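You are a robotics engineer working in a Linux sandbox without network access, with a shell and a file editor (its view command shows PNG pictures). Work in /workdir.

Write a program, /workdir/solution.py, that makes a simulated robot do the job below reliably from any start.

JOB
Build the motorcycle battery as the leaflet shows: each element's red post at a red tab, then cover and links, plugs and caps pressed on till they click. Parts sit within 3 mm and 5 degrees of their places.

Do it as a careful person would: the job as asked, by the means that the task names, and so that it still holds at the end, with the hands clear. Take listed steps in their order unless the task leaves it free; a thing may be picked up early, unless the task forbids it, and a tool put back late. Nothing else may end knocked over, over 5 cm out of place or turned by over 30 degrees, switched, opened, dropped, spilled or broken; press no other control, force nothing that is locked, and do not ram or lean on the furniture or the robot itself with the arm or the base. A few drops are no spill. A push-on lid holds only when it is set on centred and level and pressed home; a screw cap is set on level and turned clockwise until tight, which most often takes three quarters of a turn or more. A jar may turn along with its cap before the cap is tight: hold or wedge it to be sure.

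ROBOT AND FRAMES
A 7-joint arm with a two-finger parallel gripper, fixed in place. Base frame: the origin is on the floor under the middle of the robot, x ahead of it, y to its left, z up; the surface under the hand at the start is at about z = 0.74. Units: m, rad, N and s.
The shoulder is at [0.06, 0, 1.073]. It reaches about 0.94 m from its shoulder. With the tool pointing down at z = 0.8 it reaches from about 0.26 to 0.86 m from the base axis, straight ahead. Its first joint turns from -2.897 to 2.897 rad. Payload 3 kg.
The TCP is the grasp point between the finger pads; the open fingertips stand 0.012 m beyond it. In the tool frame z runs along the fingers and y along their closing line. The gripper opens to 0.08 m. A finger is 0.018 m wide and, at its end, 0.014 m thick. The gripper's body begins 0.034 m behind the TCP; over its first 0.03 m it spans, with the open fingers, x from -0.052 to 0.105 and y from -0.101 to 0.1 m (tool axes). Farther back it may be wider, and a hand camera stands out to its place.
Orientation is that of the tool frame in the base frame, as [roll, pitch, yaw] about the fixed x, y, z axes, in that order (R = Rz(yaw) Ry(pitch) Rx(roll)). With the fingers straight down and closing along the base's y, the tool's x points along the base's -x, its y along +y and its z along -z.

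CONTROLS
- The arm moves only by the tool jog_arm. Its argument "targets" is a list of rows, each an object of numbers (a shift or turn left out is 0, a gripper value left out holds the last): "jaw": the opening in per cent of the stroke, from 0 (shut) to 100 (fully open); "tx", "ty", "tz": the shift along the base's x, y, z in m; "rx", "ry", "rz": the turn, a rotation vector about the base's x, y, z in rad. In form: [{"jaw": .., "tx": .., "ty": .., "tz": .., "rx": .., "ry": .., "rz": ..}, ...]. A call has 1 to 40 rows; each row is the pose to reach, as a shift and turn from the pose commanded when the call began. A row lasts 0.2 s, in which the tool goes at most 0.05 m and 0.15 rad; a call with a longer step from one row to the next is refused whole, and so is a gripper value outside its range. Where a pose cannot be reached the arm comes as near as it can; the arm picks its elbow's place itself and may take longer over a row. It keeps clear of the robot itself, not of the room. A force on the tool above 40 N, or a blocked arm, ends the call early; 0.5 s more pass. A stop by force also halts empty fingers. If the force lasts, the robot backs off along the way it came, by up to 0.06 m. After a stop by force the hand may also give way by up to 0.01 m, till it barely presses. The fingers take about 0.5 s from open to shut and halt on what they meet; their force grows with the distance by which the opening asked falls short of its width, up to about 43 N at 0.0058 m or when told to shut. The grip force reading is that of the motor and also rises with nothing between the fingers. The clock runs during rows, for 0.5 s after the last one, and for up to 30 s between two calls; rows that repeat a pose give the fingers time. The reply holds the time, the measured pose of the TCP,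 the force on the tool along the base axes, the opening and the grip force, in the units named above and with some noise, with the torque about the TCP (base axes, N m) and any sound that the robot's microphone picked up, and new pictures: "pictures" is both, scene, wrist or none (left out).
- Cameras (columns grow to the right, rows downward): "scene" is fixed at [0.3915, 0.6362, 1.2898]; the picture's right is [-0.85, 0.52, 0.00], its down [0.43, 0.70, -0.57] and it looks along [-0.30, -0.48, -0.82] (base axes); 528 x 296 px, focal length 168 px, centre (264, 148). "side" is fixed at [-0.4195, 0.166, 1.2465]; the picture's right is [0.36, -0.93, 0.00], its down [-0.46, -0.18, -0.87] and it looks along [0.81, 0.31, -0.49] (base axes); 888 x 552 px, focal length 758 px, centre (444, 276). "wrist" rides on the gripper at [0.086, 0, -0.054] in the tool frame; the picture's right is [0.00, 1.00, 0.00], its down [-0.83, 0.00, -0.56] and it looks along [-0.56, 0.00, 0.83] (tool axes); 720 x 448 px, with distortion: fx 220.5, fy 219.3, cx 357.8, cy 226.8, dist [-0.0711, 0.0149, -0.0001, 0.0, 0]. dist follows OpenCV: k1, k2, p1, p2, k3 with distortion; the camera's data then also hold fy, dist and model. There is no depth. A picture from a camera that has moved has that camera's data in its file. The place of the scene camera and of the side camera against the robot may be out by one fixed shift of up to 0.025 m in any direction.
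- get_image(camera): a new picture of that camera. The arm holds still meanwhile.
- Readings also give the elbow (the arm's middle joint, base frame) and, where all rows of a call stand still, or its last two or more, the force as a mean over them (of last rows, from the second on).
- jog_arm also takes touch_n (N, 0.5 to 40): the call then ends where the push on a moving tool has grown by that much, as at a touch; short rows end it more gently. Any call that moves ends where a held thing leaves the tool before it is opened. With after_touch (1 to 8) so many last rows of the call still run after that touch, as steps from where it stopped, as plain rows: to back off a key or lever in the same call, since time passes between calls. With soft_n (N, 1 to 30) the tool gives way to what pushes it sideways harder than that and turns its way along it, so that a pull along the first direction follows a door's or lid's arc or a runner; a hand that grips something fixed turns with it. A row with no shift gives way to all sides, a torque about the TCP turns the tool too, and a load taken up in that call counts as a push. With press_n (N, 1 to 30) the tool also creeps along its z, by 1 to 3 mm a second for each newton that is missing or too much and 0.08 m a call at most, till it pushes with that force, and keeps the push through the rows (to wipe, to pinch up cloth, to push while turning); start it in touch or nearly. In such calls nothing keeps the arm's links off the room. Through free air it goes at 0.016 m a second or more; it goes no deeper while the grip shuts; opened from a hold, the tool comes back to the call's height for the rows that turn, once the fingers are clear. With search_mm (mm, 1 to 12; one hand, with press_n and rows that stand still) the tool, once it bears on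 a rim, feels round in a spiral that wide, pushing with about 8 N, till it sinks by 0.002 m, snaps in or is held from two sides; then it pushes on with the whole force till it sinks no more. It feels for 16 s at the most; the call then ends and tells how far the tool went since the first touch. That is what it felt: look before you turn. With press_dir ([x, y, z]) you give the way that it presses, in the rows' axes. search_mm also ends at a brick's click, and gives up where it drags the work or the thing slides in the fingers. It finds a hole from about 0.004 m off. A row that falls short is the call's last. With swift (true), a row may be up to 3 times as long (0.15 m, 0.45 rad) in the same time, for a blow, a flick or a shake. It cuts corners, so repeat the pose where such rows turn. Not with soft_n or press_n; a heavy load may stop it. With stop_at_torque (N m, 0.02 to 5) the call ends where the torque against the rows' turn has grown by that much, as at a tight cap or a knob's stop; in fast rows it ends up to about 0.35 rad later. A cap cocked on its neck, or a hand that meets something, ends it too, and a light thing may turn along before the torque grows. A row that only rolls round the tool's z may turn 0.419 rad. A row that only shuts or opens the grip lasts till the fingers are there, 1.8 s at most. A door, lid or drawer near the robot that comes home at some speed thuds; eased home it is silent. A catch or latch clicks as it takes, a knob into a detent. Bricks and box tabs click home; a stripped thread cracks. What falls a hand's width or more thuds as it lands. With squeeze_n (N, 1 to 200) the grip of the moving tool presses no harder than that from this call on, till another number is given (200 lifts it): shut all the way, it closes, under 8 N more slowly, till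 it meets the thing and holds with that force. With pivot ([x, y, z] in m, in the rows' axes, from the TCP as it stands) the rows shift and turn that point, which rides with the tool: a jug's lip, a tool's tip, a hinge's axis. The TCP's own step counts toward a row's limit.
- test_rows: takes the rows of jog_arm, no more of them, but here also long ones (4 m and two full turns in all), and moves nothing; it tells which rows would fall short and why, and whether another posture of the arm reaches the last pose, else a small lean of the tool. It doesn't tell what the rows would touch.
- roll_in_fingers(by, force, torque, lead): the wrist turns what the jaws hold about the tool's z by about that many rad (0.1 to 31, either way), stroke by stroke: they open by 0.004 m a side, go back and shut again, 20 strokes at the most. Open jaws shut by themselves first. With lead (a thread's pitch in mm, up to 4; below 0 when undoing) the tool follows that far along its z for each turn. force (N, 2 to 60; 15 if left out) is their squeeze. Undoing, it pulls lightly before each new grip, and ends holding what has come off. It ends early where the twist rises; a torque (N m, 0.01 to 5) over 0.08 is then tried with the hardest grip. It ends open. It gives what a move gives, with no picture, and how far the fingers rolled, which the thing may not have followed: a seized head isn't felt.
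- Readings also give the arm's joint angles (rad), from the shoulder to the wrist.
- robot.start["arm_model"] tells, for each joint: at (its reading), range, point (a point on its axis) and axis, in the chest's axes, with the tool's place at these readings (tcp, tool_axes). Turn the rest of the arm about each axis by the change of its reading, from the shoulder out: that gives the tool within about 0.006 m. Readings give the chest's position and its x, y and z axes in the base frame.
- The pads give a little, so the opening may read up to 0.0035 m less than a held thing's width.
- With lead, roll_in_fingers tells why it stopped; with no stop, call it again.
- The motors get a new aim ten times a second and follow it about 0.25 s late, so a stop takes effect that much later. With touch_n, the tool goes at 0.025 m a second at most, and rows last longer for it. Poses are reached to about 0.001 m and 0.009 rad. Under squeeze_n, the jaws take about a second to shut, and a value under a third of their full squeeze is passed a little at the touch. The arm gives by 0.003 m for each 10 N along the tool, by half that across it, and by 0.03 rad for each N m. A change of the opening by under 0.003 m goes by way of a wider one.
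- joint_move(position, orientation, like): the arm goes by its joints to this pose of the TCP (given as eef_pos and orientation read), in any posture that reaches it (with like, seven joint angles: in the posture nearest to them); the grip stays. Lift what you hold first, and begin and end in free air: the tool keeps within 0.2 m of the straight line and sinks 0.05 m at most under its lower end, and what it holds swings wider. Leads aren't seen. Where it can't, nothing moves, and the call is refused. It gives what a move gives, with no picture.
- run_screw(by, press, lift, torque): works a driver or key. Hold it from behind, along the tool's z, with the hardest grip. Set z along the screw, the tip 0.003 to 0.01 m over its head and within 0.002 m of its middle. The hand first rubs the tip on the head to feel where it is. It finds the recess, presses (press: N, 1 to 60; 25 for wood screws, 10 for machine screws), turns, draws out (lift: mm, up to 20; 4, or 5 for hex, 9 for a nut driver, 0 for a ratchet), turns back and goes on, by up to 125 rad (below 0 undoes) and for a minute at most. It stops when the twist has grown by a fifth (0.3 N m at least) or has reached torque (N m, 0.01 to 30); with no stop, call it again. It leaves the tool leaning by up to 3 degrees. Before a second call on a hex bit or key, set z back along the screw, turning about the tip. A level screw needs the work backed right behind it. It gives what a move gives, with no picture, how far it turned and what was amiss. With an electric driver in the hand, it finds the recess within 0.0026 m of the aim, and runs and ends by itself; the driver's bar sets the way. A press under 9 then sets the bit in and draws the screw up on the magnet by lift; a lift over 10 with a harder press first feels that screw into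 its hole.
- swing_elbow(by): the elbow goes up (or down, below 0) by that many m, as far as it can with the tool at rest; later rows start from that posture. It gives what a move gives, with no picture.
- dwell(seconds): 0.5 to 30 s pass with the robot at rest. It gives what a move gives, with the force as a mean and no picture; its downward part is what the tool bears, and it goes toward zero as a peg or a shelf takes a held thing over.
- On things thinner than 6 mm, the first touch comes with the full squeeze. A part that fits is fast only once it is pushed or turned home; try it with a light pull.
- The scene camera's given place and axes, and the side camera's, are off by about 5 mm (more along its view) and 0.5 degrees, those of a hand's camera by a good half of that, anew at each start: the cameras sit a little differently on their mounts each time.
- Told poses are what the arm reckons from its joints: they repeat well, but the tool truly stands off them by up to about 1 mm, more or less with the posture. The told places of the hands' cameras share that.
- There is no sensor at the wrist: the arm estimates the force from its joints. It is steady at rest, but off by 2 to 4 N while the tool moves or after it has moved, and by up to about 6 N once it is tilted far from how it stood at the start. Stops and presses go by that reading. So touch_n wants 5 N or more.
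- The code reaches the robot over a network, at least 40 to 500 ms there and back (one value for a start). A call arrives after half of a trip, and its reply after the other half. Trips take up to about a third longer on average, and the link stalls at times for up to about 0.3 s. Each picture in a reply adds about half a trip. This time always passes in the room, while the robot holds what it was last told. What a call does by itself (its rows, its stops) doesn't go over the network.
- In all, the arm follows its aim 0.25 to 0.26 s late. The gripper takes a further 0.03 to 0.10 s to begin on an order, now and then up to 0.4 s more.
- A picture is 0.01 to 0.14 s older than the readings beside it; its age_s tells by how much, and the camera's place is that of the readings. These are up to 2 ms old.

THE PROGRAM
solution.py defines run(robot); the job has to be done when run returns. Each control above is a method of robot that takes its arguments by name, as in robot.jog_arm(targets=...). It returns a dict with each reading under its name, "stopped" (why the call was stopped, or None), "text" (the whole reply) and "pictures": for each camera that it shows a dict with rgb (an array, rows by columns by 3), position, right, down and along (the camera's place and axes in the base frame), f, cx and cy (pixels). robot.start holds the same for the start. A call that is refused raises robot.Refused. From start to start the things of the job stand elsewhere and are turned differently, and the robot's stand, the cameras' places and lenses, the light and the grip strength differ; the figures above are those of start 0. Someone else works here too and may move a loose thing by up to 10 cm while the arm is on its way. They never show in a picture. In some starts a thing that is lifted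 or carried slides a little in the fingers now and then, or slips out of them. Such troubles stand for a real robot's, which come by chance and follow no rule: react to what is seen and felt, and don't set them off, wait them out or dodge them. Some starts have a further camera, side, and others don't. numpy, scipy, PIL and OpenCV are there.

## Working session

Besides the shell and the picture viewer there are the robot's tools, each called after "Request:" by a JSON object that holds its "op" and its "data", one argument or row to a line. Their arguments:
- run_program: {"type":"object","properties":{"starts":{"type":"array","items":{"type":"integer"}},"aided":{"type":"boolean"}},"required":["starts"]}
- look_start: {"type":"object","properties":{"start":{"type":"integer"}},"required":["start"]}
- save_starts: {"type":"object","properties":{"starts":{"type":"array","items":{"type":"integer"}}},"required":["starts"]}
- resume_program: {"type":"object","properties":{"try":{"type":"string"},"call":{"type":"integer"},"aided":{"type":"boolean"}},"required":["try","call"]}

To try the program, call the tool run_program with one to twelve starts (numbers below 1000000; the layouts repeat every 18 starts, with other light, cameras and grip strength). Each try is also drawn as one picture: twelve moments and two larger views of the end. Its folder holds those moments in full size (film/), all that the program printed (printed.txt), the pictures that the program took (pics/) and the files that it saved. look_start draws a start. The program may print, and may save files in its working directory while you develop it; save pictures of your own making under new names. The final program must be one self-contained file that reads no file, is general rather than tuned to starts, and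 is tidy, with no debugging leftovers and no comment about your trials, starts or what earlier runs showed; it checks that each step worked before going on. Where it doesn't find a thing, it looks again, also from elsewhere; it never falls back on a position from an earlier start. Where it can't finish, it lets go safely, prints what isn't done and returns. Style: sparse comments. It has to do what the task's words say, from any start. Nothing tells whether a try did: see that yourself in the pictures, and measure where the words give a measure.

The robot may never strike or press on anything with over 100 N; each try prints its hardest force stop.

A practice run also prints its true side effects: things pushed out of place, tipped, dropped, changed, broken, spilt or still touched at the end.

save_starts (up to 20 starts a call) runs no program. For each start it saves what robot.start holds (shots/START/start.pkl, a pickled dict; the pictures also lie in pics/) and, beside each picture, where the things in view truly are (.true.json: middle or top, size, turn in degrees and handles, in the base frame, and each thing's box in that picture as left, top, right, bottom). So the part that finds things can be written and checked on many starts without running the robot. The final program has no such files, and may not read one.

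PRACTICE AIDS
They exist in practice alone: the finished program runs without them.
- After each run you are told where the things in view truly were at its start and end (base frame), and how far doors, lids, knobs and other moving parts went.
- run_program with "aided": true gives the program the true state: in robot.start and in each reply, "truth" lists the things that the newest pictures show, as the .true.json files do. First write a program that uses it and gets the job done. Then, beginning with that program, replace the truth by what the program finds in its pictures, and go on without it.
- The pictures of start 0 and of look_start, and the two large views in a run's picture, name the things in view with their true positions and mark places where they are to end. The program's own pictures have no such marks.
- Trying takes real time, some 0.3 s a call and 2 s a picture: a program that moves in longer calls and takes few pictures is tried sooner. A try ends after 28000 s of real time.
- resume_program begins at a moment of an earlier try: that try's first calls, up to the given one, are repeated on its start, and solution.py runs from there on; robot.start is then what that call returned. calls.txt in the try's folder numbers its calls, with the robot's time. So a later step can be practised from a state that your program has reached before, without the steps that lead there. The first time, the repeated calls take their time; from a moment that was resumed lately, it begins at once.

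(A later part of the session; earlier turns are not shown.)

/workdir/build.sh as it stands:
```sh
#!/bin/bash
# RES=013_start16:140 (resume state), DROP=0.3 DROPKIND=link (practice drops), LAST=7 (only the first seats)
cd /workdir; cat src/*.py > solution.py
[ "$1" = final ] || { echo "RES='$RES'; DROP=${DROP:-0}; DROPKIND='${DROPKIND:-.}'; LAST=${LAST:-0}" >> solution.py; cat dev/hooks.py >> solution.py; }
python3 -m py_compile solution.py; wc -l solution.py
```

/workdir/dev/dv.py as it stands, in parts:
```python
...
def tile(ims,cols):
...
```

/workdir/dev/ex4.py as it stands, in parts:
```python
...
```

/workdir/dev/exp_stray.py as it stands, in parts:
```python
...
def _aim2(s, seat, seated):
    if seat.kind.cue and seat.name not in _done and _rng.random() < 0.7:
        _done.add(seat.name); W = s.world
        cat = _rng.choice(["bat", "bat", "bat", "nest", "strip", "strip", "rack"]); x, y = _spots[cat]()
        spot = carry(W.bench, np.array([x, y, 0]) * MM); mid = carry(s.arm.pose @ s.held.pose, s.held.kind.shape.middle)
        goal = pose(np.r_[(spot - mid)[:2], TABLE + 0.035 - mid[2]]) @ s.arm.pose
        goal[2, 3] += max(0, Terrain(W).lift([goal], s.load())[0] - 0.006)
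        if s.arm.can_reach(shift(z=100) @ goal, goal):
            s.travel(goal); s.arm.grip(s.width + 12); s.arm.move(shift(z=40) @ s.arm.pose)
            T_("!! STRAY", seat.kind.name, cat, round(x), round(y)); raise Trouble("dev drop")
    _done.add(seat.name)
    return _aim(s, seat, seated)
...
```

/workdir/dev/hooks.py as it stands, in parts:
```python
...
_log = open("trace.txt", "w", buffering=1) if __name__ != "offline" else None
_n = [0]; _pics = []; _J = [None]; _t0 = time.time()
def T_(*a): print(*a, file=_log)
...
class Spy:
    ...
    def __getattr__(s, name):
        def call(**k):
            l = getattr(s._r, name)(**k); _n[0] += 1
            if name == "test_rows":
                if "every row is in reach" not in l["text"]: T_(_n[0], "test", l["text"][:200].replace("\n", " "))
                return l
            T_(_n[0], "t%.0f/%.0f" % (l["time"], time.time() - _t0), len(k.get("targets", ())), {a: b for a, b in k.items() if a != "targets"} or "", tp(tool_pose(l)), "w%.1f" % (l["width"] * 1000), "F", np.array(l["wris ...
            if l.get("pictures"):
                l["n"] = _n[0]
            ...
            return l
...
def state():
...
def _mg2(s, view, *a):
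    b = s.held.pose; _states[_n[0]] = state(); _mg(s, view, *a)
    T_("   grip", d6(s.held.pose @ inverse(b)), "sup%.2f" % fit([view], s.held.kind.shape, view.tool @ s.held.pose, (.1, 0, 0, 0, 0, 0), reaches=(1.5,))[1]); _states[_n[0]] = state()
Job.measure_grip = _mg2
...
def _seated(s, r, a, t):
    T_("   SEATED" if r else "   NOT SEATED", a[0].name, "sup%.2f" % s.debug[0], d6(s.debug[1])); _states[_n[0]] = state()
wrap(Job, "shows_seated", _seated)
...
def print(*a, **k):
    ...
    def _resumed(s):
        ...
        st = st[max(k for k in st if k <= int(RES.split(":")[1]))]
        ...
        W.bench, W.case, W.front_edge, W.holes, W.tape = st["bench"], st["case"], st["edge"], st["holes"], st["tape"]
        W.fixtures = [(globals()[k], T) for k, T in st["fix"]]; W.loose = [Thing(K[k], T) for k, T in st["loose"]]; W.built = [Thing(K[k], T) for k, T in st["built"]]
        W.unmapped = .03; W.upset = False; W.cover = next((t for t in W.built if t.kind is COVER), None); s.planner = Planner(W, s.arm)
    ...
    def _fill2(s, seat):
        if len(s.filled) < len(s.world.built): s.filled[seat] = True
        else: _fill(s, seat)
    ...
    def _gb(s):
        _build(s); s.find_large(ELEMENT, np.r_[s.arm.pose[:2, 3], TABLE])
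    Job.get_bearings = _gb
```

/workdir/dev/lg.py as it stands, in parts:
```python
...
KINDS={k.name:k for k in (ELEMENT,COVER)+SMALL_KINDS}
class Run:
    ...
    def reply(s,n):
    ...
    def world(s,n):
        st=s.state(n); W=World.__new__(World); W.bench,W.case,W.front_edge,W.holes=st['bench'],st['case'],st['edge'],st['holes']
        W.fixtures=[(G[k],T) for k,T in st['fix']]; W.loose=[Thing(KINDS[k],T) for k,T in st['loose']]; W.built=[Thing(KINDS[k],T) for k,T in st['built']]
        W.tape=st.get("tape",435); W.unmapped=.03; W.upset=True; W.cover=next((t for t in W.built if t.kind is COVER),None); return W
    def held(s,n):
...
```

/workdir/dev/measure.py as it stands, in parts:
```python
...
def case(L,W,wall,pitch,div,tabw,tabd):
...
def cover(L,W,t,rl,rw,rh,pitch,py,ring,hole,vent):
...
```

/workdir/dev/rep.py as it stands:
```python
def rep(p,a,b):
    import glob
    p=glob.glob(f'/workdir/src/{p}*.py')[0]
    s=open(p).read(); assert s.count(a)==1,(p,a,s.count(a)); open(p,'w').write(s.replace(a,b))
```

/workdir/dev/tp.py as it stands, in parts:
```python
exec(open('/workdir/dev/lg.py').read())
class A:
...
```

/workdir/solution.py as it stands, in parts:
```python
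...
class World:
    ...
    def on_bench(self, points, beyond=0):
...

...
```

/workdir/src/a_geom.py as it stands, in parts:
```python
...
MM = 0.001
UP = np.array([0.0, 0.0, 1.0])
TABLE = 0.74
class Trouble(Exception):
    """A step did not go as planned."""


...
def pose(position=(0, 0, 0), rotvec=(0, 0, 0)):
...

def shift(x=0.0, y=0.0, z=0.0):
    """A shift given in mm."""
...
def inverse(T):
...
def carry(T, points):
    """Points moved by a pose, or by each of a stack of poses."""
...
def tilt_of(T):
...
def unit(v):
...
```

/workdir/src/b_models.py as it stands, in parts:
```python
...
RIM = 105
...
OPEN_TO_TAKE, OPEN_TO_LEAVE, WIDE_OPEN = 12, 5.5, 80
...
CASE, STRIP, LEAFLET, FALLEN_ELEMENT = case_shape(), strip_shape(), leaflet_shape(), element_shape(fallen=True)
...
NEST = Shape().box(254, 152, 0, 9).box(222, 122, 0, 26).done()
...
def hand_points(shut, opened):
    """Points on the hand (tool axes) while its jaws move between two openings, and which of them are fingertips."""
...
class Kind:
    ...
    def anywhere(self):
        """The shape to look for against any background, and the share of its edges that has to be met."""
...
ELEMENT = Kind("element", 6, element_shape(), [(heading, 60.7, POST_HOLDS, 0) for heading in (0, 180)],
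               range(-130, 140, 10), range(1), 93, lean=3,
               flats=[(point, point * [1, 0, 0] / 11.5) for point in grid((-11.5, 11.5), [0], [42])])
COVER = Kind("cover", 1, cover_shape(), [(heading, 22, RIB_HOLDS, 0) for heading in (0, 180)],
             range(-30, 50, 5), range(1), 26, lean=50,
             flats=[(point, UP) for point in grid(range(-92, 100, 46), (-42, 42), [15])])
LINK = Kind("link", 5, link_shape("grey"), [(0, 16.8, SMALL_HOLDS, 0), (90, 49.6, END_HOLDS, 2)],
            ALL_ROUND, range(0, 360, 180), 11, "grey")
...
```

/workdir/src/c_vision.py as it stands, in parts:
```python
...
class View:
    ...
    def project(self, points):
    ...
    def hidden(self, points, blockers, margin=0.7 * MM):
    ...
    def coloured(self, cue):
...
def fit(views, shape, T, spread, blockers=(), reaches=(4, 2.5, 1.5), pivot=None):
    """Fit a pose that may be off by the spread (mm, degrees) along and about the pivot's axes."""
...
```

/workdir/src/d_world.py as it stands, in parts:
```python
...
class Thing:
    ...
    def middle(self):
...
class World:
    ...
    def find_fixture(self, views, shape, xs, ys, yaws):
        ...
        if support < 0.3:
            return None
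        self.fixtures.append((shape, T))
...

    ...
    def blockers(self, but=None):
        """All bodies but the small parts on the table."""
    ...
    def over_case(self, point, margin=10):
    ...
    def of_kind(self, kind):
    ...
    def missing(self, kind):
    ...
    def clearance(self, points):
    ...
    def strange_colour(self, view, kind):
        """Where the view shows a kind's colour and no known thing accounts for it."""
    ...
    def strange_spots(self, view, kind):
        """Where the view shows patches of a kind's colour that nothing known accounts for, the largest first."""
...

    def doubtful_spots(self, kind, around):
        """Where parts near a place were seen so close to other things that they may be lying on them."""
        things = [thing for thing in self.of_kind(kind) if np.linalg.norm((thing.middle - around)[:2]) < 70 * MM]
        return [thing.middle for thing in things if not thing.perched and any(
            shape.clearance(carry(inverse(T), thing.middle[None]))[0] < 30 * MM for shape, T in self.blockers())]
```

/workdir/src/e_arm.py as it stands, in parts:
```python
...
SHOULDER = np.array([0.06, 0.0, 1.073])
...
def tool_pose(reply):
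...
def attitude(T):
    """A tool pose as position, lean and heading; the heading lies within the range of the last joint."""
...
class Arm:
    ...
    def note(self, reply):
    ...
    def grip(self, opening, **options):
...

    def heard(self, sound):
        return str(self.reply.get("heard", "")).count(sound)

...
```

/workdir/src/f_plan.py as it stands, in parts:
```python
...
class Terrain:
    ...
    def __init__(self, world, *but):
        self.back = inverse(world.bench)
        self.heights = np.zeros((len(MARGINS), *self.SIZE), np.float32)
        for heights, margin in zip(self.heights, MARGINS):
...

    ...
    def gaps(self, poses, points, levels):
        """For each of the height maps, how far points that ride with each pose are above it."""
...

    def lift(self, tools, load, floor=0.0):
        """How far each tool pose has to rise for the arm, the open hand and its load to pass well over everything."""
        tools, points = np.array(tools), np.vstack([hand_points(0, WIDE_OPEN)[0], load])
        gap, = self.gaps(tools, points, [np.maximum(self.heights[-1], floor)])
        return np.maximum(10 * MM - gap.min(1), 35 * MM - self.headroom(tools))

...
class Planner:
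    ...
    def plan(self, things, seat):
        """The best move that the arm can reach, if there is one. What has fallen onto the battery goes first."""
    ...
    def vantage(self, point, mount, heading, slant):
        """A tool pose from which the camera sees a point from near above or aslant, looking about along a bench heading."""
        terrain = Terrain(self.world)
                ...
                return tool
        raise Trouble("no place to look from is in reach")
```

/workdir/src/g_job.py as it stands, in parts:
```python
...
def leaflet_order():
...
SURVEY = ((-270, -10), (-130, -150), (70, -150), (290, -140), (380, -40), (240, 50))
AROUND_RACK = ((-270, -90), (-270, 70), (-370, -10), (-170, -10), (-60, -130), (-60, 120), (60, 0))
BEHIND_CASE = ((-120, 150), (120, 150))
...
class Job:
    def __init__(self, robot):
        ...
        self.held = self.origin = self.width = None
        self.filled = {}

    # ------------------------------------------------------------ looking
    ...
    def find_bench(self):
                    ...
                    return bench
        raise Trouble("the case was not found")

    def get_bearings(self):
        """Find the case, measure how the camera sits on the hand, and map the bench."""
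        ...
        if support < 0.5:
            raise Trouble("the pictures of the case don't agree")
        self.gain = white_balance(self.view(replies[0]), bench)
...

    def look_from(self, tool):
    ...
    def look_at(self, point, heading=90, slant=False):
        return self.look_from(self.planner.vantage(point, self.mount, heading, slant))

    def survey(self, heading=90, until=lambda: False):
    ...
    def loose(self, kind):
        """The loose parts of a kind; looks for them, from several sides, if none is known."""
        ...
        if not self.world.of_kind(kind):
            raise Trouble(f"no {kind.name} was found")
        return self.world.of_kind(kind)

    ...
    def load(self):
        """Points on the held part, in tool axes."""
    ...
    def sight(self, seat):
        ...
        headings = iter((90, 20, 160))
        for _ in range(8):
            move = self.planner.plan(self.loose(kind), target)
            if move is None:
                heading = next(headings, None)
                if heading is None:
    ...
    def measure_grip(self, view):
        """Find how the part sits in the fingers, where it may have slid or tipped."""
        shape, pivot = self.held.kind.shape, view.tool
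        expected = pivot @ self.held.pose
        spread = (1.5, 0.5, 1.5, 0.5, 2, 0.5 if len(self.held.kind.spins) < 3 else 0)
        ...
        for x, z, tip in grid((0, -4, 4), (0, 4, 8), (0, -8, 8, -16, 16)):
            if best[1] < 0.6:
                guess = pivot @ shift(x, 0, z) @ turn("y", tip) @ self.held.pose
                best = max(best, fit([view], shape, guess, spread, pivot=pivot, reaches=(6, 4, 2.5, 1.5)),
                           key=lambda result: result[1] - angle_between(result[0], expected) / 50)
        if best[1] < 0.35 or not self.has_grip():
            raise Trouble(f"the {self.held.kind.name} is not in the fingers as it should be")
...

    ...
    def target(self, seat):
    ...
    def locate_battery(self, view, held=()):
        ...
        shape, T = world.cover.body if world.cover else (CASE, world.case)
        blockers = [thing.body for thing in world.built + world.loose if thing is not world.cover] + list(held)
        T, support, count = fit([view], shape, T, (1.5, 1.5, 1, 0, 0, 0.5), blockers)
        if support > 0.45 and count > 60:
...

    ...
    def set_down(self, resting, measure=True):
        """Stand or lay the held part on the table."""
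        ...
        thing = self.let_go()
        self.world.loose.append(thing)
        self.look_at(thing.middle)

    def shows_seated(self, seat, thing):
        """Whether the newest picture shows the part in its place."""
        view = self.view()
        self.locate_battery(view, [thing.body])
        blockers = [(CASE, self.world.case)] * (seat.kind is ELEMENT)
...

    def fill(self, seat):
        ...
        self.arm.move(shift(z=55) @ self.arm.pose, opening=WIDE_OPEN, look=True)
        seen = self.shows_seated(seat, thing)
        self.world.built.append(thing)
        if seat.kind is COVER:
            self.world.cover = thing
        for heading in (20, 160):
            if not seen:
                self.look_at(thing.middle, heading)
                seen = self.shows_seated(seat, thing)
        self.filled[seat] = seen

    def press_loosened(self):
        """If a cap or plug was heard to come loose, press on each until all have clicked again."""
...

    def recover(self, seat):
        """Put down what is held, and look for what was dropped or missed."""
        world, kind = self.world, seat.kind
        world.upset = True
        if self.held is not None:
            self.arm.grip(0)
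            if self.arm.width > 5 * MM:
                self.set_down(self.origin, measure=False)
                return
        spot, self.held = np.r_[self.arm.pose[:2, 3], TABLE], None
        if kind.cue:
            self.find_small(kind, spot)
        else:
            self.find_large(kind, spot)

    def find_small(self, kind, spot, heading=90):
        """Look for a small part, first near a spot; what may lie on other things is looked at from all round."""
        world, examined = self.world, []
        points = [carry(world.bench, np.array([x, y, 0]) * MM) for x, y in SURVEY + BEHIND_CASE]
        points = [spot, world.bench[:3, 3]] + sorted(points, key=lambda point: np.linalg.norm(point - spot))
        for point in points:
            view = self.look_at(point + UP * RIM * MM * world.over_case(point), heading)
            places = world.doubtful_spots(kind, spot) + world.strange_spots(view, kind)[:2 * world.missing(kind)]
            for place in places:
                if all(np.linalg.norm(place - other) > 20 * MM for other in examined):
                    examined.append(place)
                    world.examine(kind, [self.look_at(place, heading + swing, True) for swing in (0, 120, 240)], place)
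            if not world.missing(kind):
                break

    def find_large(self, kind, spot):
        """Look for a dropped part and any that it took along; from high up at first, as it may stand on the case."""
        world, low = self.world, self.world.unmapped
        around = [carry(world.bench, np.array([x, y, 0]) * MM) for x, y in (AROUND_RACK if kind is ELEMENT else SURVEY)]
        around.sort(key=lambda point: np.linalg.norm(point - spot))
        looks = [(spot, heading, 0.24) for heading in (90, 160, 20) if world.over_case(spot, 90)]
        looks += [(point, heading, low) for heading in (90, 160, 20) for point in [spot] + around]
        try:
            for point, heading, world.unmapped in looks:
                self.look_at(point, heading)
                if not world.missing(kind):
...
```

```bash
cd /workdir && grep -n -B7 -A2 -E "^[0-9].*(force on the tool (was|rose|exceed|reached|of)|blocked|above 40)" runs/023_start24/trace.txt | cut -c1-220 | head -30; grep -h "^!!" runs/023_start*/trace.txt | sed 's/^!! [a-z]* [-0-9]*: //; s/row [0-9]*/row/; s/STRAY.*/STRAY/' | cut -c1-110 | sort | uniq -c | sort -rn | head -20
```

```text
     21 dev drop
     21 !! STRAY
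     16 the link is not in the fingers as it should be
     12 stopped in row: the held thing left the tool; the commanded pose is now the measured one
     10 no place to look from is in reach
      8 no link was found
      7 no way was found to take the link
      3 the fingers didn't close on the link as they should
      2 !! stopped: link 5-6 could not be set in
      2 !! stopped: link 4-5 could not be set in
      2 !! not done: link 4-5, red cap, blue cap, plug 1, plug 6, plug 2, plug 3, plug 4, plug 5
      1 stopped in row: the force on the tool passed its limit at 40 N (the readings are from after the stop); the com
      1 !! stopped: plug 5 could not be set in
      1 !! stopped: link 2-3 could not be set in
      1 !! not done: plug 5
      1 !! not done: link 5-6, link 2-3, link 4-5, red cap, blue cap, plug 1, plug 6, plug 2, plug 3, plug 4, plug 5
      1 !! not done: link 2-3, link 4-5, red cap, blue cap, plug 1, plug 6, plug 2, plug 3, plug 4, plug 5
      1 !! not done: link 1-2, link 3-4, link 5-6, link 2-3, link 4-5, red cap, blue cap, plug 1, plug 6, plug 2, plug
      1 !! calls 682 real 1587 s cpu 309 mem 533
      1 !! calls 506 real 1094 s cpu 209 mem 472
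```

```bash
cd /workdir && grep -n -B12 -A3 "^!!.*passed its limit" runs/023_start24/trace.txt | cut -c1-170; grep -n -B6 "^!!.*no place to look" runs/023_start19/trace.txt | cut -c1-200 | head -16
```

```text
468-426 t885/908 2  [-32.8 -57.5 154.1] h-180 t15 w79.6 F [ 0.9 -0.1  0.2]  
469-427 t891/910 24  [-70.8 -58.  154.8] h23 t3 w79.6 F [-2.7  1.8 -0.2]  
470-428 t893/912 8 {'pictures': 'wrist'} [-77.  -58.8 149.5] h0 t5 w79.6 F [0.1 0.5 1.4]  
471-   saw [0, 0, 0, 6, 1, 1] cpu0.8
472-   EXAMINE link [-61.4 -58.   72. ] sup0.21 n312 ev0.04 [] cpu4.1
473-430 t903/928 20 {'pictures': 'wrist'} [-268.8    5.9  134.4] h-270 t-25 w79.6 F [ 0.8  1.3 -1.2]  
474-   saw [0, 0, 0, 6, 1, 1] cpu0.6
475-432 t905/931 2  [-269.     5.7  142.5] h90 t-25 w79.6 F [-0.7  1.6 -1. ]  
476-433 t909/934 14 {'pictures': 'wrist'} [  70.6 -133.5  134.1] h-270 t-25 w79.6 F [-0.6  1.9  0.4]  
477-   saw [0, 0, 0, 6, 1, 1] cpu1.0
478-435 t911/937 2  [  70.3 -133.7  148.9] h90 t-25 w79.6 F [1.1 1.7 0.1]  
479-436 t913/941 11 {'pictures': 'wrist'} [ 94.8 -37.6 152.7] h-269 t-13 w79.6 F [-0.4  0.9 -0.7] stopped in row 5: the force on the tool passed its limit at 40 N (the re
480:!! link 5-6: stopped in row 5: the force on the tool passed its limit at 40 N (the readings are from after the stop); the commanded pose is now the measured one
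481-438 t915/943 5  [ 95.1 -38.6 239.5] h-269 t-13 w79.6 F [ 0.1  0.9 -0.6]  
482-439 t916/945 4 {'pictures': 'wrist'} [ 94.6 -20.8 240.2] h90 t-25 w79.6 F [ 0.5 -0.4 -0.4]  
483-   saw [0, 0, 0, 6, 1, 1] cpu0.6
1375-1258 test would fall short: row 2, 3, 4, 5 (row 2: joint 3, 5 at its end (1 is at the shoulder); short by 0.013 m and 0.209 rad; another posture of the arm reaches the last pose)
1376-1259 test would fall short: row 3, 4 (row 3: joint 3, 6 at its end (1 is at the shoulder); short by 0.034 m and 0.384 rad; another posture of the arm reaches the last pose)
1377-1260 test would fall short: row 3, 4 (row 3: joint 3, 5, 6 at its end (1 is at the shoulder); short by 0.024 m and 0.262 rad; another posture of the arm reaches the last pose)
1378-1261 test would fall short: row 3, 4 (row 3: joint 6, 7 at its end (1 is at the shoulder); short by 0.019 m and 0.244 rad; another posture of the arm reaches the last pose)
1379-1262 test would fall short: row 3, 4 (row 3: joint 6, 7 at its end (1 is at the shoulder); short by 0.014 m and 0.14 rad; another posture of the arm reaches the last pose)
1380-1263 test would fall short: row 3, 4 (row 3: joint 6 at its end (1 is at the shoulder); short by 0.037 m and 0.419 rad; another posture of the arm reaches the last pose)
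1381:!! plug 5: no place to look from is in reach
--
1384-1266 test would fall short: row 3, 4 (row 3: joint 3, 6 at its end (1 is at the shoulder); short by 0.028 m and 0.367 rad; another posture of the arm reaches the last pose)
1385-1267 test would fall short: row 2, 3, 4, 5 (row 2: joint 3, 5 at its end (1 is at the shoulder); short by 0.012 m and 0.209 rad; another posture of the arm reaches the last pose)
1386-1268 test would fall short: row 3, 4 (row 3: joint 6 at its end (1 is at the shoulder); short by 0.02 m and 0.244 rad; another posture of the arm reaches the last pose)
1387-1269 test would fall short: row 3, 4 (row 3: joint 6, 7 at its end (1 is at the shoulder); short by 0.015 m and 0.209 rad; another posture of the arm reaches the last pose)
1388-1270 test would fall short: row 3, 4 (row 3: joint 6, 7 at its end (1 is at the shoulder); short by 0.011 m and 0.122 rad; another posture of the arm reaches the last pose)
1389-1271 test would fall short: row 3, 4 (row 3: joint 3, 5, 6 at its end (1 is at the shoulder); short by 0.03 m and 0.401 rad; another posture of the arm reaches the last pose)
1390:!! plug 5: no place to look from is in reach
--
```

```bash
cd /workdir/dev && python3 - <<'E'
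from lg import *
import os
np.set_printoptions(suppress=True,precision=2,linewidth=200)
R=Run('023_start19'); l=R.pics[max(R.pics)]; print([k for k in l])
key=[k for k in l if 'joint' in k][0]
for n in sorted(R.pics)[-14:]: print(n,np.array(R.pics[n][key]),np.array(R.pics[n]['elbow']),np.array(R.pics[n]['eef_pos']))
print([j['range'] for j in pickle.load(open(glob.glob('/workdir/shots/*/start.pkl')[0],'rb'))['arm_model']['joints']] if 1 else '')
for name in sorted(glob.glob('/workdir/runs/023_start*')+glob.glob('/workdir/runs/016_start*')):
    if not os.path.exists(name+'/log.pkl'): continue
    R=Run(os.path.basename(name)); q=np.array([l[key] for l in R.pics.values()]); e=np.array([l['elbow'][2] for l in R.pics.values()])
    print(name[-11:],'q3',np.percentile(q[:,2],[0,5,50,95,100]),'q5',np.percentile(q[:,4],[0,100]),'elbow z',np.percentile(e,[0,5,50]))
E
```

```text
['stopped', 'text', 'time', 'eef_pos', 'orientation', 'wrist_force', 'wrist_torque', 'width', 'grasp_force', 'joint angles', 'elbow', "joints allow a turn about the tool's z of", 'chest position', 'chest axes', 'truth', 'pictures', 'n']
1165 [ 2.61 -1.36 -1.8   1.5  -1.24  1.6  -2.76] [ 0.37 -0.09  1.12] [0.67 0.2  0.84]
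1179 [ 2.41 -1.08 -2.07  1.34 -1.11  1.67 -0.38] [ 0.33 -0.15  1.19] [ 0.72 -0.1   0.9 ]
1182 [ 2.04 -0.99 -2.06  1.98 -1.89  0.97 -1.31] [ 0.25 -0.22  1.21] [ 0.7  -0.11  0.84]
1189 [ 1.21 -1.55 -2.06  2.35 -2.52  0.32  0.69] [ 0.02 -0.32  1.04] [ 0.55 -0.12  0.82]
1198 [ 1.93 -0.82 -1.87  2.03 -1.05  1.47 -0.23] [ 0.22 -0.2   1.27] [ 0.57 -0.11  0.9 ]
1201 [ 1.67 -0.93 -1.87  2.23 -1.18  1.07 -0.15] [ 0.16 -0.26  1.24] [ 0.56 -0.12  0.84]
1215 [ 2.59 -0.82 -1.85  1.69 -0.76  1.71  0.14] [ 0.31 -0.06  1.27] [0.58 0.21 0.99]
1217 [ 1.96 -0.85 -1.59  2.37 -1.12  0.81  0.31] [ 0.23 -0.19  1.28] [0.54 0.2  0.95]
1219 [ 2.34 -1.22 -1.61  1.82 -0.98  1.53 -1.91] [ 0.33 -0.16  1.18] [0.6  0.21 0.95]
1223 [ 2.47 -0.38 -1.96  2.16 -0.57  0.91  1.9 ] [ 0.22 -0.03  1.35] [0.56 0.23 0.96]
1226 [ 2.3  -0.76 -1.76  2.1  -0.88  1.07  0.21] [ 0.27 -0.12  1.29] [0.57 0.23 0.95]
1239 [ 2.44 -1.01 -2.17  1.36 -1.03  1.61 -0.41] [ 0.33 -0.14  1.2 ] [ 0.72 -0.1   0.9 ]
1243 [ 2.   -0.9  -2.23  2.03  0.05  0.29  1.73] [ 0.23 -0.23  1.23] [ 0.7  -0.12  0.84]
1251 [ 2.32 -0.4  -2.64  2.4   2.66  0.44 -3.13] [ 0.22 -0.11  1.33] [ 0.55 -0.12  0.82]Traceback (most recent call last):
  File "<stdin>", line 7, in <module>
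KeyError: 'joints'
```

```bash
cd /workdir/dev && python3 - <<'E'
from lg import *
import os
np.set_printoptions(suppress=True,precision=2,linewidth=200)
key='joint angles'
am=pickle.load(open(glob.glob('/workdir/shots/*/start.pkl')[0],'rb'))['arm_model']; print(str(am)[:900])
for name in sorted(glob.glob('/workdir/runs/023_start*')+glob.glob('/workdir/runs/016_start*')):
    if not os.path.exists(name+'/log.pkl'): continue
    R=Run(os.path.basename(name)); q=np.array([l[key] for l in R.pics.values()]); e=np.array([l['elbow'][2] for l in R.pics.values()])
    print(name[-11:],'q3',np.percentile(q[:,2],[0,5,50,95,100]),'q5',np.percentile(q[:,4],[0,100]),'elbow z',np.percentile(e,[0,5,50]))
R=Run('023_start19'); print([(n,round(R.pics[n][key][2],1)) for n in sorted(R.pics)[::8]])
E
grep -h -o "swing_elbow.*" /workdir/runs/*/trace.txt | head -2
```

```text
{'at': [1.63136, 0.00646, 0.00035, 1.98217, -0.00035, 1.15279, 1.63188], 'range': [[-2.86234, 2.86234], [-1.72788, 1.72788], [-2.86234, 2.86234], [0.10472, 3.03687], [-2.86234, 2.86234], [-0.57596, 3.12414], [-3.64774, 2.07694]], 'point': [[0.06, 0.0, 0.0], [0.06, 0.0, 0.0], [0.0599, 0.002, 0.316], [0.0549, 0.0844, 0.3155], [0.0315, 0.4681, 0.235], [0.0315, 0.4681, 0.235], [0.0262, 0.556, 0.128]], 'axis': [[0.0, 0.0, 1.0], [-0.9982, -0.0605, 0.0], [-0.0004, 0.0065, 1.0], [-0.9982, -0.0607, 0.0], [-0.0555, 0.9123, -0.4058], [-0.9981, -0.0609, -0.0003], [0.0003, 0.0002, -1.0]], 'slides': [False, False, False, False, False, False, False], 'tcp': [0.0262, 0.556, 0.028], 'tool_axes': [[-1.0, 0.0002, -0.0003], [0.0002, 1.0, 0.0002], [0.0003, 0.0002, -1.0]]}
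016_start10 q3 [0.01 0.26 0.85 2.3  2.42] q5 [-0.77  1.45] elbow z [1.13 1.21 1.31]
016_start11 q3 [-0.23 -0.    0.54  0.98  1.08] q5 [-0.79  0.14] elbow z [1.12 1.16 1.3 ]
016_start15 q3 [-0.74 -0.46 -0.08  0.11  0.17] q5 [-0.24  0.49] elbow z [1.16 1.18 1.33]
016_start17 q3 [0.   0.15 0.65 0.97 1.04] q5 [-0.64  0.  ] elbow z [1.16 1.21 1.32]
/016_start4 q3 [-0.74 -0.57  0.    0.59  0.77] q5 [-0.82  1.88] elbow z [1.12 1.18 1.31]
/016_start6 q3 [-0.85 -0.48  0.6   1.04  1.22] q5 [-1.62  2.53] elbow z [1.13 1.17 1.32]
/016_start7 q3 [-0.48 -0.43  0.06  0.29  0.46] q5 [-0.23  0.44] elbow z [1.13 1.22 1.35]
/016_start9 q3 [-0.18  0.    0.51  1.42  1.56] q5 [-2.77  0.37] elbow z [1.09 1.2  1.32]
023_start19 q3 [-2.64 -2.19 -1.63  0.29  0.74] q5 [-2.8   2.66] elbow z [1.04 1.15 1.27]
023_start22 q3 [-2.27 -1.45 -0.68  0.54  1.29] q5 [-2.06  1.44] elbow z [1.09 1.16 1.27]
023_start24 q3 [-1.4  -0.9  -0.26  0.56  1.04] q5 [-0.88  0.98] elbow z [1.14 1.19 1.32]
023_start27 q3 [-1.25 -0.64  0.12  1.06  1.82] q5 [-0.77  2.49] elbow z [1.16 1.19 1.32]
023_start31 q3 [-0.46 -0.31  0.21  0.94  1.09] q5 [-1.15  0.61] elbow z [1.11 1.19 1.32]
023_start35 q3 [-1.33 -0.95 -0.22  0.59  0.96] q5 [-0.66  0.97] elbow z [1.13 1.18 1.29]
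[(1, 0.0), (14, -0.1), (51, 0.2), (96, -0.1), (135, -0.1), (176, -0.0), (214, 0.1), (248, -0.3), (268, -0.2), (295, -0.4), (341, -0.7), (364, -2.0), (383, -1.9), (408, -1.4), (435, -2.1), (457, -1.5), (481, -1.7), (503, -1.5), (526, -1.6), (545, -1.7), (568, -1.3), (590, -1.6), (610, -1.4), (633, -1.6), (652, -2.1), (673, -1.6), (696, -1.7), (716, -1.9), (737, -1.6), (769, -2.2), (799, -1.6), (820, -2.1), (843, -1.4), (862, -2.0), (887, -1.6), (928, -1.7), (975, -1.5), (1018, -1.7), (1062, -2.2), (1113, -2.0), (1165, -1.8), (1219, -1.6)]
```

```bash
cd /workdir && python3 - <<'E'
import sys,re; sys.path.insert(0,'/workdir/dev')
from rep import rep
rep('a_','''    """A step did not go as planned."""
''','''    """A step did not go as planned, and may be tried again."""


class Stuck(Exception):
    """The job can't be finished."""
''')
rep('e_','''    def heard(self, sound):''','''    def raise_elbow(self):
        """Left to itself the elbow drifts aside, until joints come to their ends."""
        aside = np.cross(unit((self.pose[:3, 3] - SHOULDER) * [1, 1, 0]), self.reply["elbow"] - SHOULDER)[2]
        if abs(aside) > 0.09:
            try:
                self.note(self.robot.swing_elbow(by=0.2))
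            except self.robot.Refused:
                pass

    def heard(self, sound):''')
rep('f_','''        self.back = inverse(world.bench)
''','''        self.world, self.back = world, inverse(world.bench)
''')
rep('f_','''    def lift(self, tools, load, floor=0.0):
        """How far each tool pose has to rise for the arm, the open hand and its load to pass well over everything."""
        tools, points = np.array(tools), np.vstack([hand_points(0, WIDE_OPEN)[0], load])
        gap, = self.gaps(tools, points, [np.maximum(self.heights[-1], floor)])
''','''    def lift(self, tools, load, unseen=0.0):
        """How far each tool pose has to rise for the arm, the open hand and its load to pass well over everything,
        and over things that aren't seen yet, up to a height."""
        tools, points = np.array(tools), np.vstack([hand_points(0, WIDE_OPEN)[0], load])
        heights = np.maximum(self.heights[-1], unseen)
        if unseen and self.world.upset and self.world.cover:
            x, y = -self.LOW
            heights[x - 125:x + 125, y - 75:y + 75] = 170 * MM
        gap, = self.gaps(tools, points, [heights])
''')
rep('f_','''        raise Trouble("no place to look from is in reach")''','''        return None''')
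rep('f_','''from near above or aslant, looking about along a bench heading."""''','''from near above or aslant, about along a bench heading;
        None if there is none in reach."""''')
rep('g_','''        return self.look_from(self.planner.vantage(point, self.mount, heading, slant))
''','''        self.arm.raise_elbow()
        tool = self.planner.vantage(point, self.mount, heading, slant)
        return None if tool is None else self.look_from(tool)

    def examine(self, kind, spot, heading=90):
        """Look from three sides at a small part that may lie in any attitude."""
        views = [self.look_at(spot, heading + swing, slant=True) for swing in (0, 120, 240)]
        if any(views):
            self.world.examine(kind, [view for view in views if view], spot)
''')
rep('g_','''            raise Trouble(f"no {kind.name} was found")''','''            raise Stuck(f"no {kind.name} was found")''')
rep('g_','''        raise Trouble("the case was not found")''','''        raise Stuck("the case was not found")''')
rep('g_','''            raise Trouble("the pictures of the case don't agree")''','''            raise Stuck("the pictures of the case don't agree")''')
rep('g_','''        for _ in range(8):
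            move = self.planner.plan(self.loose(kind), target)
''','''        for _ in range(8):
            self.arm.raise_elbow()
            move = self.planner.plan(self.loose(kind), target)
''')
rep('g_','''        shape, pivot = self.held.kind.shape, view.tool
''','''        (shape, needed), pivot = self.held.kind.anywhere, view.tool
''')
rep('g_','''            if best[1] < 0.6:
''','''            if best[1] < min(needed + 0.25, 0.8):
''')
rep('g_','''        if best[1] < 0.35 or not''','''        if best[1] < needed or not''')
rep('g_','''        self.world.loose.append(thing)
        self.look_at(thing.middle)
''','''        self.world.loose.append(thing)
        if thing.kind.cue and not measure:
            self.examine(thing.kind, thing.middle)
        else:
            self.look_at(thing.middle)
''')
rep('g_','''        seen = self.shows_seated(seat, thing)
        self.world.built.append(thing)
        if seat.kind is COVER:
            self.world.cover = thing
        for heading in (20, 160):
            if not seen:
                self.look_at(thing.middle, heading)
                seen = self.shows_seated(seat, thing)
        self.filled[seat] = seen
''','''        self.world.built.append(thing)
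        views = itertools.chain([self.view()], (self.look_at(thing.middle, heading) for heading in (20, 160, 90)))
        if not any(view and self.shows_seated(view, seat, thing) for view in views):
            self.world.built.remove(thing)
            raise Trouble(f"{seat.name} is not seen in its place")
        self.filled.append(seat)
        if seat.kind is COVER:
            self.world.cover = thing
''')
rep('g_','''    def shows_seated(self, seat, thing):
        """Whether the newest picture shows the part in its place."""
        view = self.view()
''','''    def shows_seated(self, view, seat, thing):
        """Whether the view shows the part in its place."""
''')
rep('g_','''        blockers = [thing.body for thing in world.built + world.loose if thing is not world.cover] + list(held)
''','''        blockers = [thing.body for thing in world.built + world.loose if thing is not world.cover] + list(held)
''')
rep('g_','''        self.filled = {}
''','''        self.filled = []
''')
s=open('src/g_job.py').read()
i=s.index('    def recover(self, seat)')
s=s[:i]+'''    def recover(self, seat):
        """Put down what is held, or look for what was dropped or missed."""
        self.world.upset = True
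        spot = np.r_[self.arm.pose[:2, 3], TABLE]
        if self.put_back():
            return
        if seat.kind.cue:
            self.find_small(seat.kind, spot)
        else:
            self.find_large(seat, spot)

    def put_back(self):
        """Take a part that is still in the fingers back to where it was; tells whether there was one."""
        if self.held is not None:
            self.arm.grip(0)
            if self.arm.width > 5 * MM:
                self.set_down(self.origin, measure=False)
                return True
        self.held = None
        return False

    def find_small(self, kind, spot, heading=90):
        """Look for a small part, first near a spot, then on the battery and all over the bench."""
        world, examined = self.world, []
        points = [carry(world.bench, np.array([x, y, 0]) * MM) for x, y in SURVEY + BEHIND_CASE]
        for point in [spot, world.bench[:3, 3]] + sorted(points, key=lambda point: np.linalg.norm(point - spot)):
            view = self.look_at(point + UP * RIM * MM * world.over_case(point), heading)
            places = world.doubtful_spots(kind, spot)
            if view and world.missing(kind):
                places += world.strange_spots(view, kind)[:2]
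            for place in places:
                if all(np.linalg.norm(place - other) > 20 * MM for other in examined):
                    examined.append(place)
                    self.examine(kind, place, heading)
                    if not world.missing(kind):
                        break
            if not world.missing(kind):
                break

    def find_large(self, seat, spot):
        """Look for a dropped part and any that it took along; from high up at first, as it may stand on the case."""
        world, kind, low = self.world, seat.kind, self.world.unmapped
        around = [carry(world.bench, np.array([x, y, 0]) * MM) for x, y in (AROUND_RACK if kind is ELEMENT else SURVEY)]
        around.sort(key=lambda point: np.linalg.norm(point - spot))
        looks = [(spot, heading, 0.24) for heading in (90, 160, 20) if world.over_case(spot, 90)]
        looks += [(point, heading, low) for heading in (90, 160, 20) for point in [spot] + around]
        try:
            for point, heading, world.unmapped in looks:
                view, in_cell = self.look_at(point, heading), Thing(kind, self.target(seat))
                if view and kind is ELEMENT and world.over_case(point) and world.missing(kind) \\
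                        and self.shows_seated(view, seat, in_cell):
                    world.built.append(in_cell)
                    self.filled.append(seat)
                if not world.missing(kind):
                    break
        finally:
            world.unmapped = low

    def build(self, seats):
        self.get_bearings()
        self.survey()
        for seat in seats:
            for attempt in range(8):
                try:
                    if attempt:
                        self.recover(seat)
                    if seat not in self.filled:
                        self.fill(seat)
                    break
                except Trouble as trouble:
                    print(f"{seat.name}: {trouble}")
            else:
                raise Stuck(f"{seat.name} could not be set in")
        if not self.press_loosened():
            raise Stuck("a cap or plug has come loose")

    def withdraw(self):
        """Put down what is held and take the hand clear."""
        try:
            self.put_back()
            self.arm.move(shift(z=max(0, (TABLE + 0.25 - self.arm.pose[2, 3]) / MM)) @ self.arm.pose)
        except Trouble as trouble:
            print(f"the hand could not be taken clear: {trouble}")


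def run(robot):
    job, seats = Job(robot), leaflet_order()
    try:
        job.build(seats)
        print("the battery is built")
    except (Trouble, Stuck) as reason:
        print(f"stopped: {reason}")
        print("not done:", ", ".join(seat.name for seat in seats if seat not in job.filled) or "the last check")
    job.withdraw()
'''
open('src/g_job.py','w').write(s)
s=open('src/d_world.py').read()
i=s.index('    def doubtful_spots')
s=s[:i]+'''    def doubtful_spots(self, kind, around):
        """Where parts near a place were seen toppled, or so close to other things that they may be lying on them."""
        things = [thing for thing in self.of_kind(kind) if np.linalg.norm((thing.middle - around)[:2]) < 70 * MM]
        return [thing.middle for thing in things if not thing.perched and (kind is LINK and tilt_of(thing.pose) > 10 or any(
            shape.clearance(carry(inverse(T), thing.middle[None]))[0] < 25 * MM for shape, T in self.blockers()))]
'''
open('src/d_world.py','w').write(s)
s=open('dev/hooks.py').read()
s=s.replace('''a[0].name, "sup%.2f" % s.debug[0]''','''a[1].name, "sup%.2f" % s.debug[0]''')
s=s.replace('''s.filled[seat] = True''','''s.filled.append(seat)''')
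s=s.replace('''s.find_large(ELEMENT, ''','''s.find_large(leaflet_order()[len(s.world.built)], ''')
s=s.replace('''            l = getattr(s._r, name)(**k); _n[0] += 1
''','''            if time.time() - _t0 > CAP: raise RuntimeError("dev time cap")
            l = getattr(s._r, name)(**k); _n[0] += 1
            if name == "swing_elbow": T_("   ELBOW", np.array(_q[0]).round(2).tolist(), "->", np.array(l["joint angles"]).round(2).tolist(), l["stopped"])
            if name != "test_rows": _q[0] = l["joint angles"]
''')
s=s.replace("_n = [0];","CAP = 2700; _q = [0]; _n = [0];")
s=s.replace('''fit([view], s.held.kind.shape, view.tool''','''fit([view], s.held.kind.anywhere[0], view.tool''')
s=s.replace('''W.loose = [Thing(K[k], T) for k, T in st["loose"]]''','''W.loose = [Thing(K[k], T, [], p) for (k, T), p in zip(st["loose"], st["perched"])]''')
open('dev/hooks.py','w').write(s)
s=open('dev/lg.py').read()
s=s.replace('''W.loose=[Thing(KINDS[k],T) for k,T in st['loose']]''','''W.loose=[Thing(KINDS[k],T,[],p) for (k,T),p in zip(st['loose'],st.get('perched',[False]*30))]''')
open('dev/lg.py','w').write(s)
E
./build.sh; cd dev; cat > sp.py <<'E'
"""strange spots in top-down search views of a run vs truth"""
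from ex import *
tot=hit=false=0
for name in sys.argv[1:]:
    R=Run(name); k=0
    for n in sorted(R.pics):
        l=R.pics[n]; st=R.state(n)
        if n not in R.states or st['held'] or not any(b[0]=='cover' for b in st['built']) or l['width']<.07 or tool_pose(l)[2,0]<.3: continue
        W=R.world(n)
        if not W.missing(LINK): continue
        k+=1
        if k%3 or k>60: continue
        v=R.view(n); spots=W.strange_spots(v,LINK)
        tr=[np.array(t['centre']) for t in l['truth'] if 'link' in t['name']]
        tr=[c for c in tr if all(np.linalg.norm(c-b.middle)>.012 for b in W.built+W.loose) and np.linalg.norm(c-v.eye)<.33 and not v.hidden(c[None],W.fixtures[:1])[0]]
        d=[round(min([np.linalg.norm(c-s)/MM for s in spots[:2]],default=999)) for c in tr]
        f=[(carry(inverse(W.bench),s)/MM).round().tolist() for s in spots[:2] if all(np.linalg.norm(c-s)>.04 for c in tr)]
        tot+=len(d); hit+=sum(x<28 for x in d); false+=len(f)
        if f or any(x>=28 for x in d): print(name[-2:],n,d,[(carry(inverse(W.bench),c)/MM).round().tolist() for c,x in zip(tr,d) if x>=28],'false',f)
print(tot,hit,false)
E
python3 sp.py 023_start19 023_start22 023_start24 023_start27 023_start35 | sed 's/\.0//g' | cut -c1-150 | tail -50
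```

```text
2196 solution.py
19 250 [2] [] false [[217, -137, 24]]
19 429 [] [] false [[5, -132, 24], [47, -133, 24]]
19 466 [2] [] false [[216, -138, 24]]
19 557 [] [] false [[72, -132, 24]]
19 616 [] [] false [[86, -138, 24]]
19 635 [1] [] false [[179, -137, 24]]
19 641 [] [] false [[188, -126, 24], [68, -138, 24]]
19 665 [1] [] false [[181, -137, 24]]
19 696 [2] [] false [[182, -128, 24]]
19 714 [] [] false [[94, -141, 24]]
19 840 [] [] false [[24, -132, 24]]
22 924 [2] [] false [[186, -130, 24]]
22 964 [] [] false [[-19, 17, 135]]
24 458 [6, 46, 4] [[74, -38, 122]] false []
24 557 [7, 45, 5] [[74, -38, 122]] false []
24 717 [999] [[-104, -48, 122]] false []
24 814 [] [] false [[-404, -221, 9]]
24 845 [39, 8, 6] [[36, -32, 122]] false []
27 189 [7] [] false [[52, -133, 24]]
27 285 [] [] false [[-105, -64, 108]]
27 384 [] [] false [[-106, -63, 108]]
27 625 [] [] false [[220, -138, 24], [-106, -63, 108]]
35 331 [224] [[-33, 49, 122]] false [[59, -131, 24], [206, -131, 24]]
35 420 [] [] false [[25, -132, 24]]
35 478 [] [] false [[21, -135, 24]]
35 543 [] [] false [[22, -134, 24]]
35 575 [] [] false [[25, -134, 24]]
35 588 [224] [[-33, 49, 122]] false [[58, -131, 24], [206, -131, 24]]
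35 638 [] [] false [[223, -136, 24]]
35 660 [] [] false [[221, -136, 24]]
35 706 [] [] false [[221, -136, 24]]
35 748 [] [] false [[-404, -223, 9], [204, -138, 24]]
35 779 [223] [[-33, 49, 122]] false [[57, -131, 24], [206, -132, 24]]
35 825 [] [] false [[108, -137, 24]]
35 891 [225] [[-33, 49, 122]] false [[61, -131, 24], [205, -131, 24]]
35 937 [] [] false [[222, -136, 24]]
35 968 [] [] false [[222, -136, 24]]
35 1004 [] [] false [[222, -136, 24]]
35 1035 [] [] false [[221, -136, 24]]
35 1082 [] [] false [[220, -136, 24]]
35 1143 [] [] false [[205, -137, 24], [70, -138, 24]]
43 35 46
```

```bash
cd /workdir && python3 - <<'E'
import sys,re; sys.path.insert(0,'/workdir/dev')
from rep import rep
rep('d_','''            on_cover, on_case, on_nest = (view.hidden(points, [body], 2 * MM) for body in (self.cover.body, *self.fixtures[:2]))
            explained |= (on_cover | on_nest) & ~view.coloured("lead")[tuple(pixels.T)] | on_case & ~on_cover
''','''            neutral = [(shape, T) for shape, T in self.fixtures if shape in (NEST, STRIP)]
            on_cover, on_case, on_neutral = (view.hidden(points, bodies, 2 * MM)
                                             for bodies in ([self.cover.body], [(CASE, self.case)], neutral))
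            explained |= (on_cover | on_neutral) & ~view.coloured("lead")[tuple(pixels.T)] | on_case & ~on_cover
''')
rep('c_','(total > 270)','(total > 270) & (total < 750)')
E
cd dev; python3 sp.py 023_start19 023_start22 023_start24 023_start27 023_start35 | sed 's/\.0//g' | cut -c1-150 | tail -22; python3 - <<'E'
from ex import *
ims=[]
for name,n,p in (('023_start35',331,(-33,49,122)),('023_start35',588,(-33,49,122)),('023_start24',717,(-104,-48,122)),('023_start27',285,(-105,-64,108))):
    R=Run(name); W=R.world(n); v=R.view(n); c=tuple(map(float,v.project(carry(W.bench,np.array(p)*MM))))
    m=W.strange_colour(v,LINK)
    ims+=[cv2.resize(cv2.getRectSubPix(a,(130,130),c),(260,260)) for a in (v.rgb,np.dstack([m*255.]*3).astype(np.float32))]
sv('t',tile(ims,4))
E
```

```text
19 429 [] [] false [[45, -133, 24]]
19 528 [999] [[70, -138, 25]] false []
19 557 [] [] false [[73, -140, 24]]
19 641 [] [] false [[58, -149, 24]]
22 964 [] [] false [[-19, 17, 135]]
24 394 [39, 11, 3] [[41, -46, 125]] false []
24 458 [6, 46, 5] [[74, -38, 122]] false []
24 557 [7, 45, 134] [[74, -38, 122], [-104, -48, 122]] false []
24 695 [134, 171] [[36, -32, 122], [74, -38, 122]] false [[-97, -41, 126]]
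24 717 [999] [[-104, -48, 122]] false []
24 814 [] [] false [[-404, -221, 9]]
24 845 [18, 52, 133] [[74, -38, 122], [-104, -48, 122]] false []
27 285 [] [] false [[-105, -64, 108]]
27 384 [] [] false [[-106, -63, 108]]
27 625 [] [] false [[-106, -63, 108]]
35 420 [] [] false [[30, -102, 36]]
35 748 [] [] false [[-404, -223, 9]]
35 779 [11] [] false [[-34, -11, 147]]
35 891 [11] [] false [[-34, -11, 147]]
43 33 13
```

View /workdir/pics/t.png

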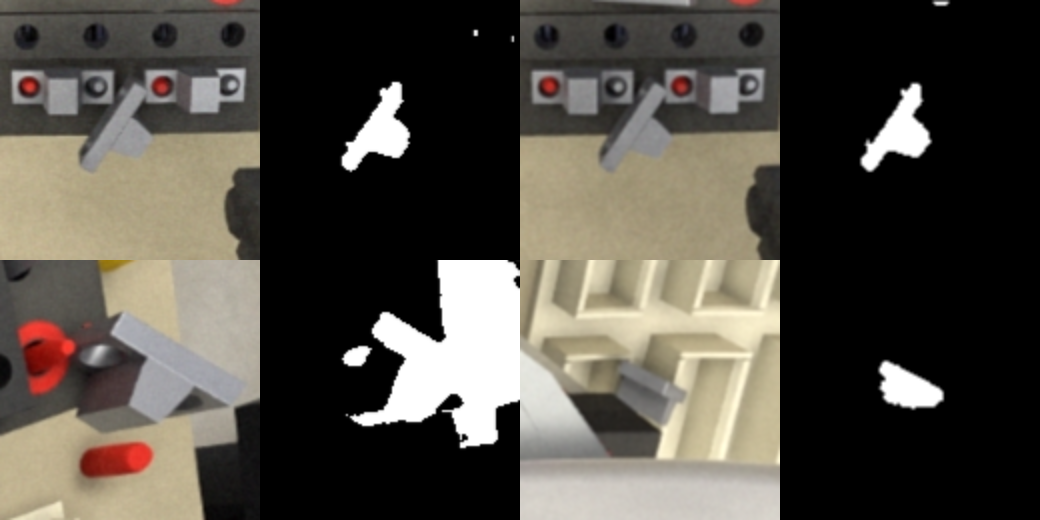

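```bash
cd /workdir && python3 - <<'E'
import sys,re; sys.path.insert(0,'/workdir/dev')
from rep import rep
rep('d_','''        explained = view.hidden(points, known, 1.2 * MM)
''','''        on_cover = view.hidden(points, [self.cover.body], 2 * MM)
        explained = view.hidden(points, known, 1.2 * MM) | ~self.on_bench(points, 10) & ~on_cover
''')
rep('d_','''            on_cover, on_case, on_neutral = (view.hidden(points, bodies, 2 * MM)
                                             for bodies in ([self.cover.body], [(CASE, self.case)], neutral))
''','''            on_case, on_neutral = (view.hidden(points, bodies, 2 * MM) for bodies in ([(CASE, self.case)], neutral))
''')
E
cd dev; python3 sp.py 023_start19 023_start24 | tail -1; cd ..; sed -i 's/_rng.random() < 0.7/_rng.random() < 0.4/' dev/exp_stray.py; ./build.sh; cat dev/exp_stray.py >> solution.py; cp -r src backup/src_024
```

```text
36 27 5
2198 solution.py
```

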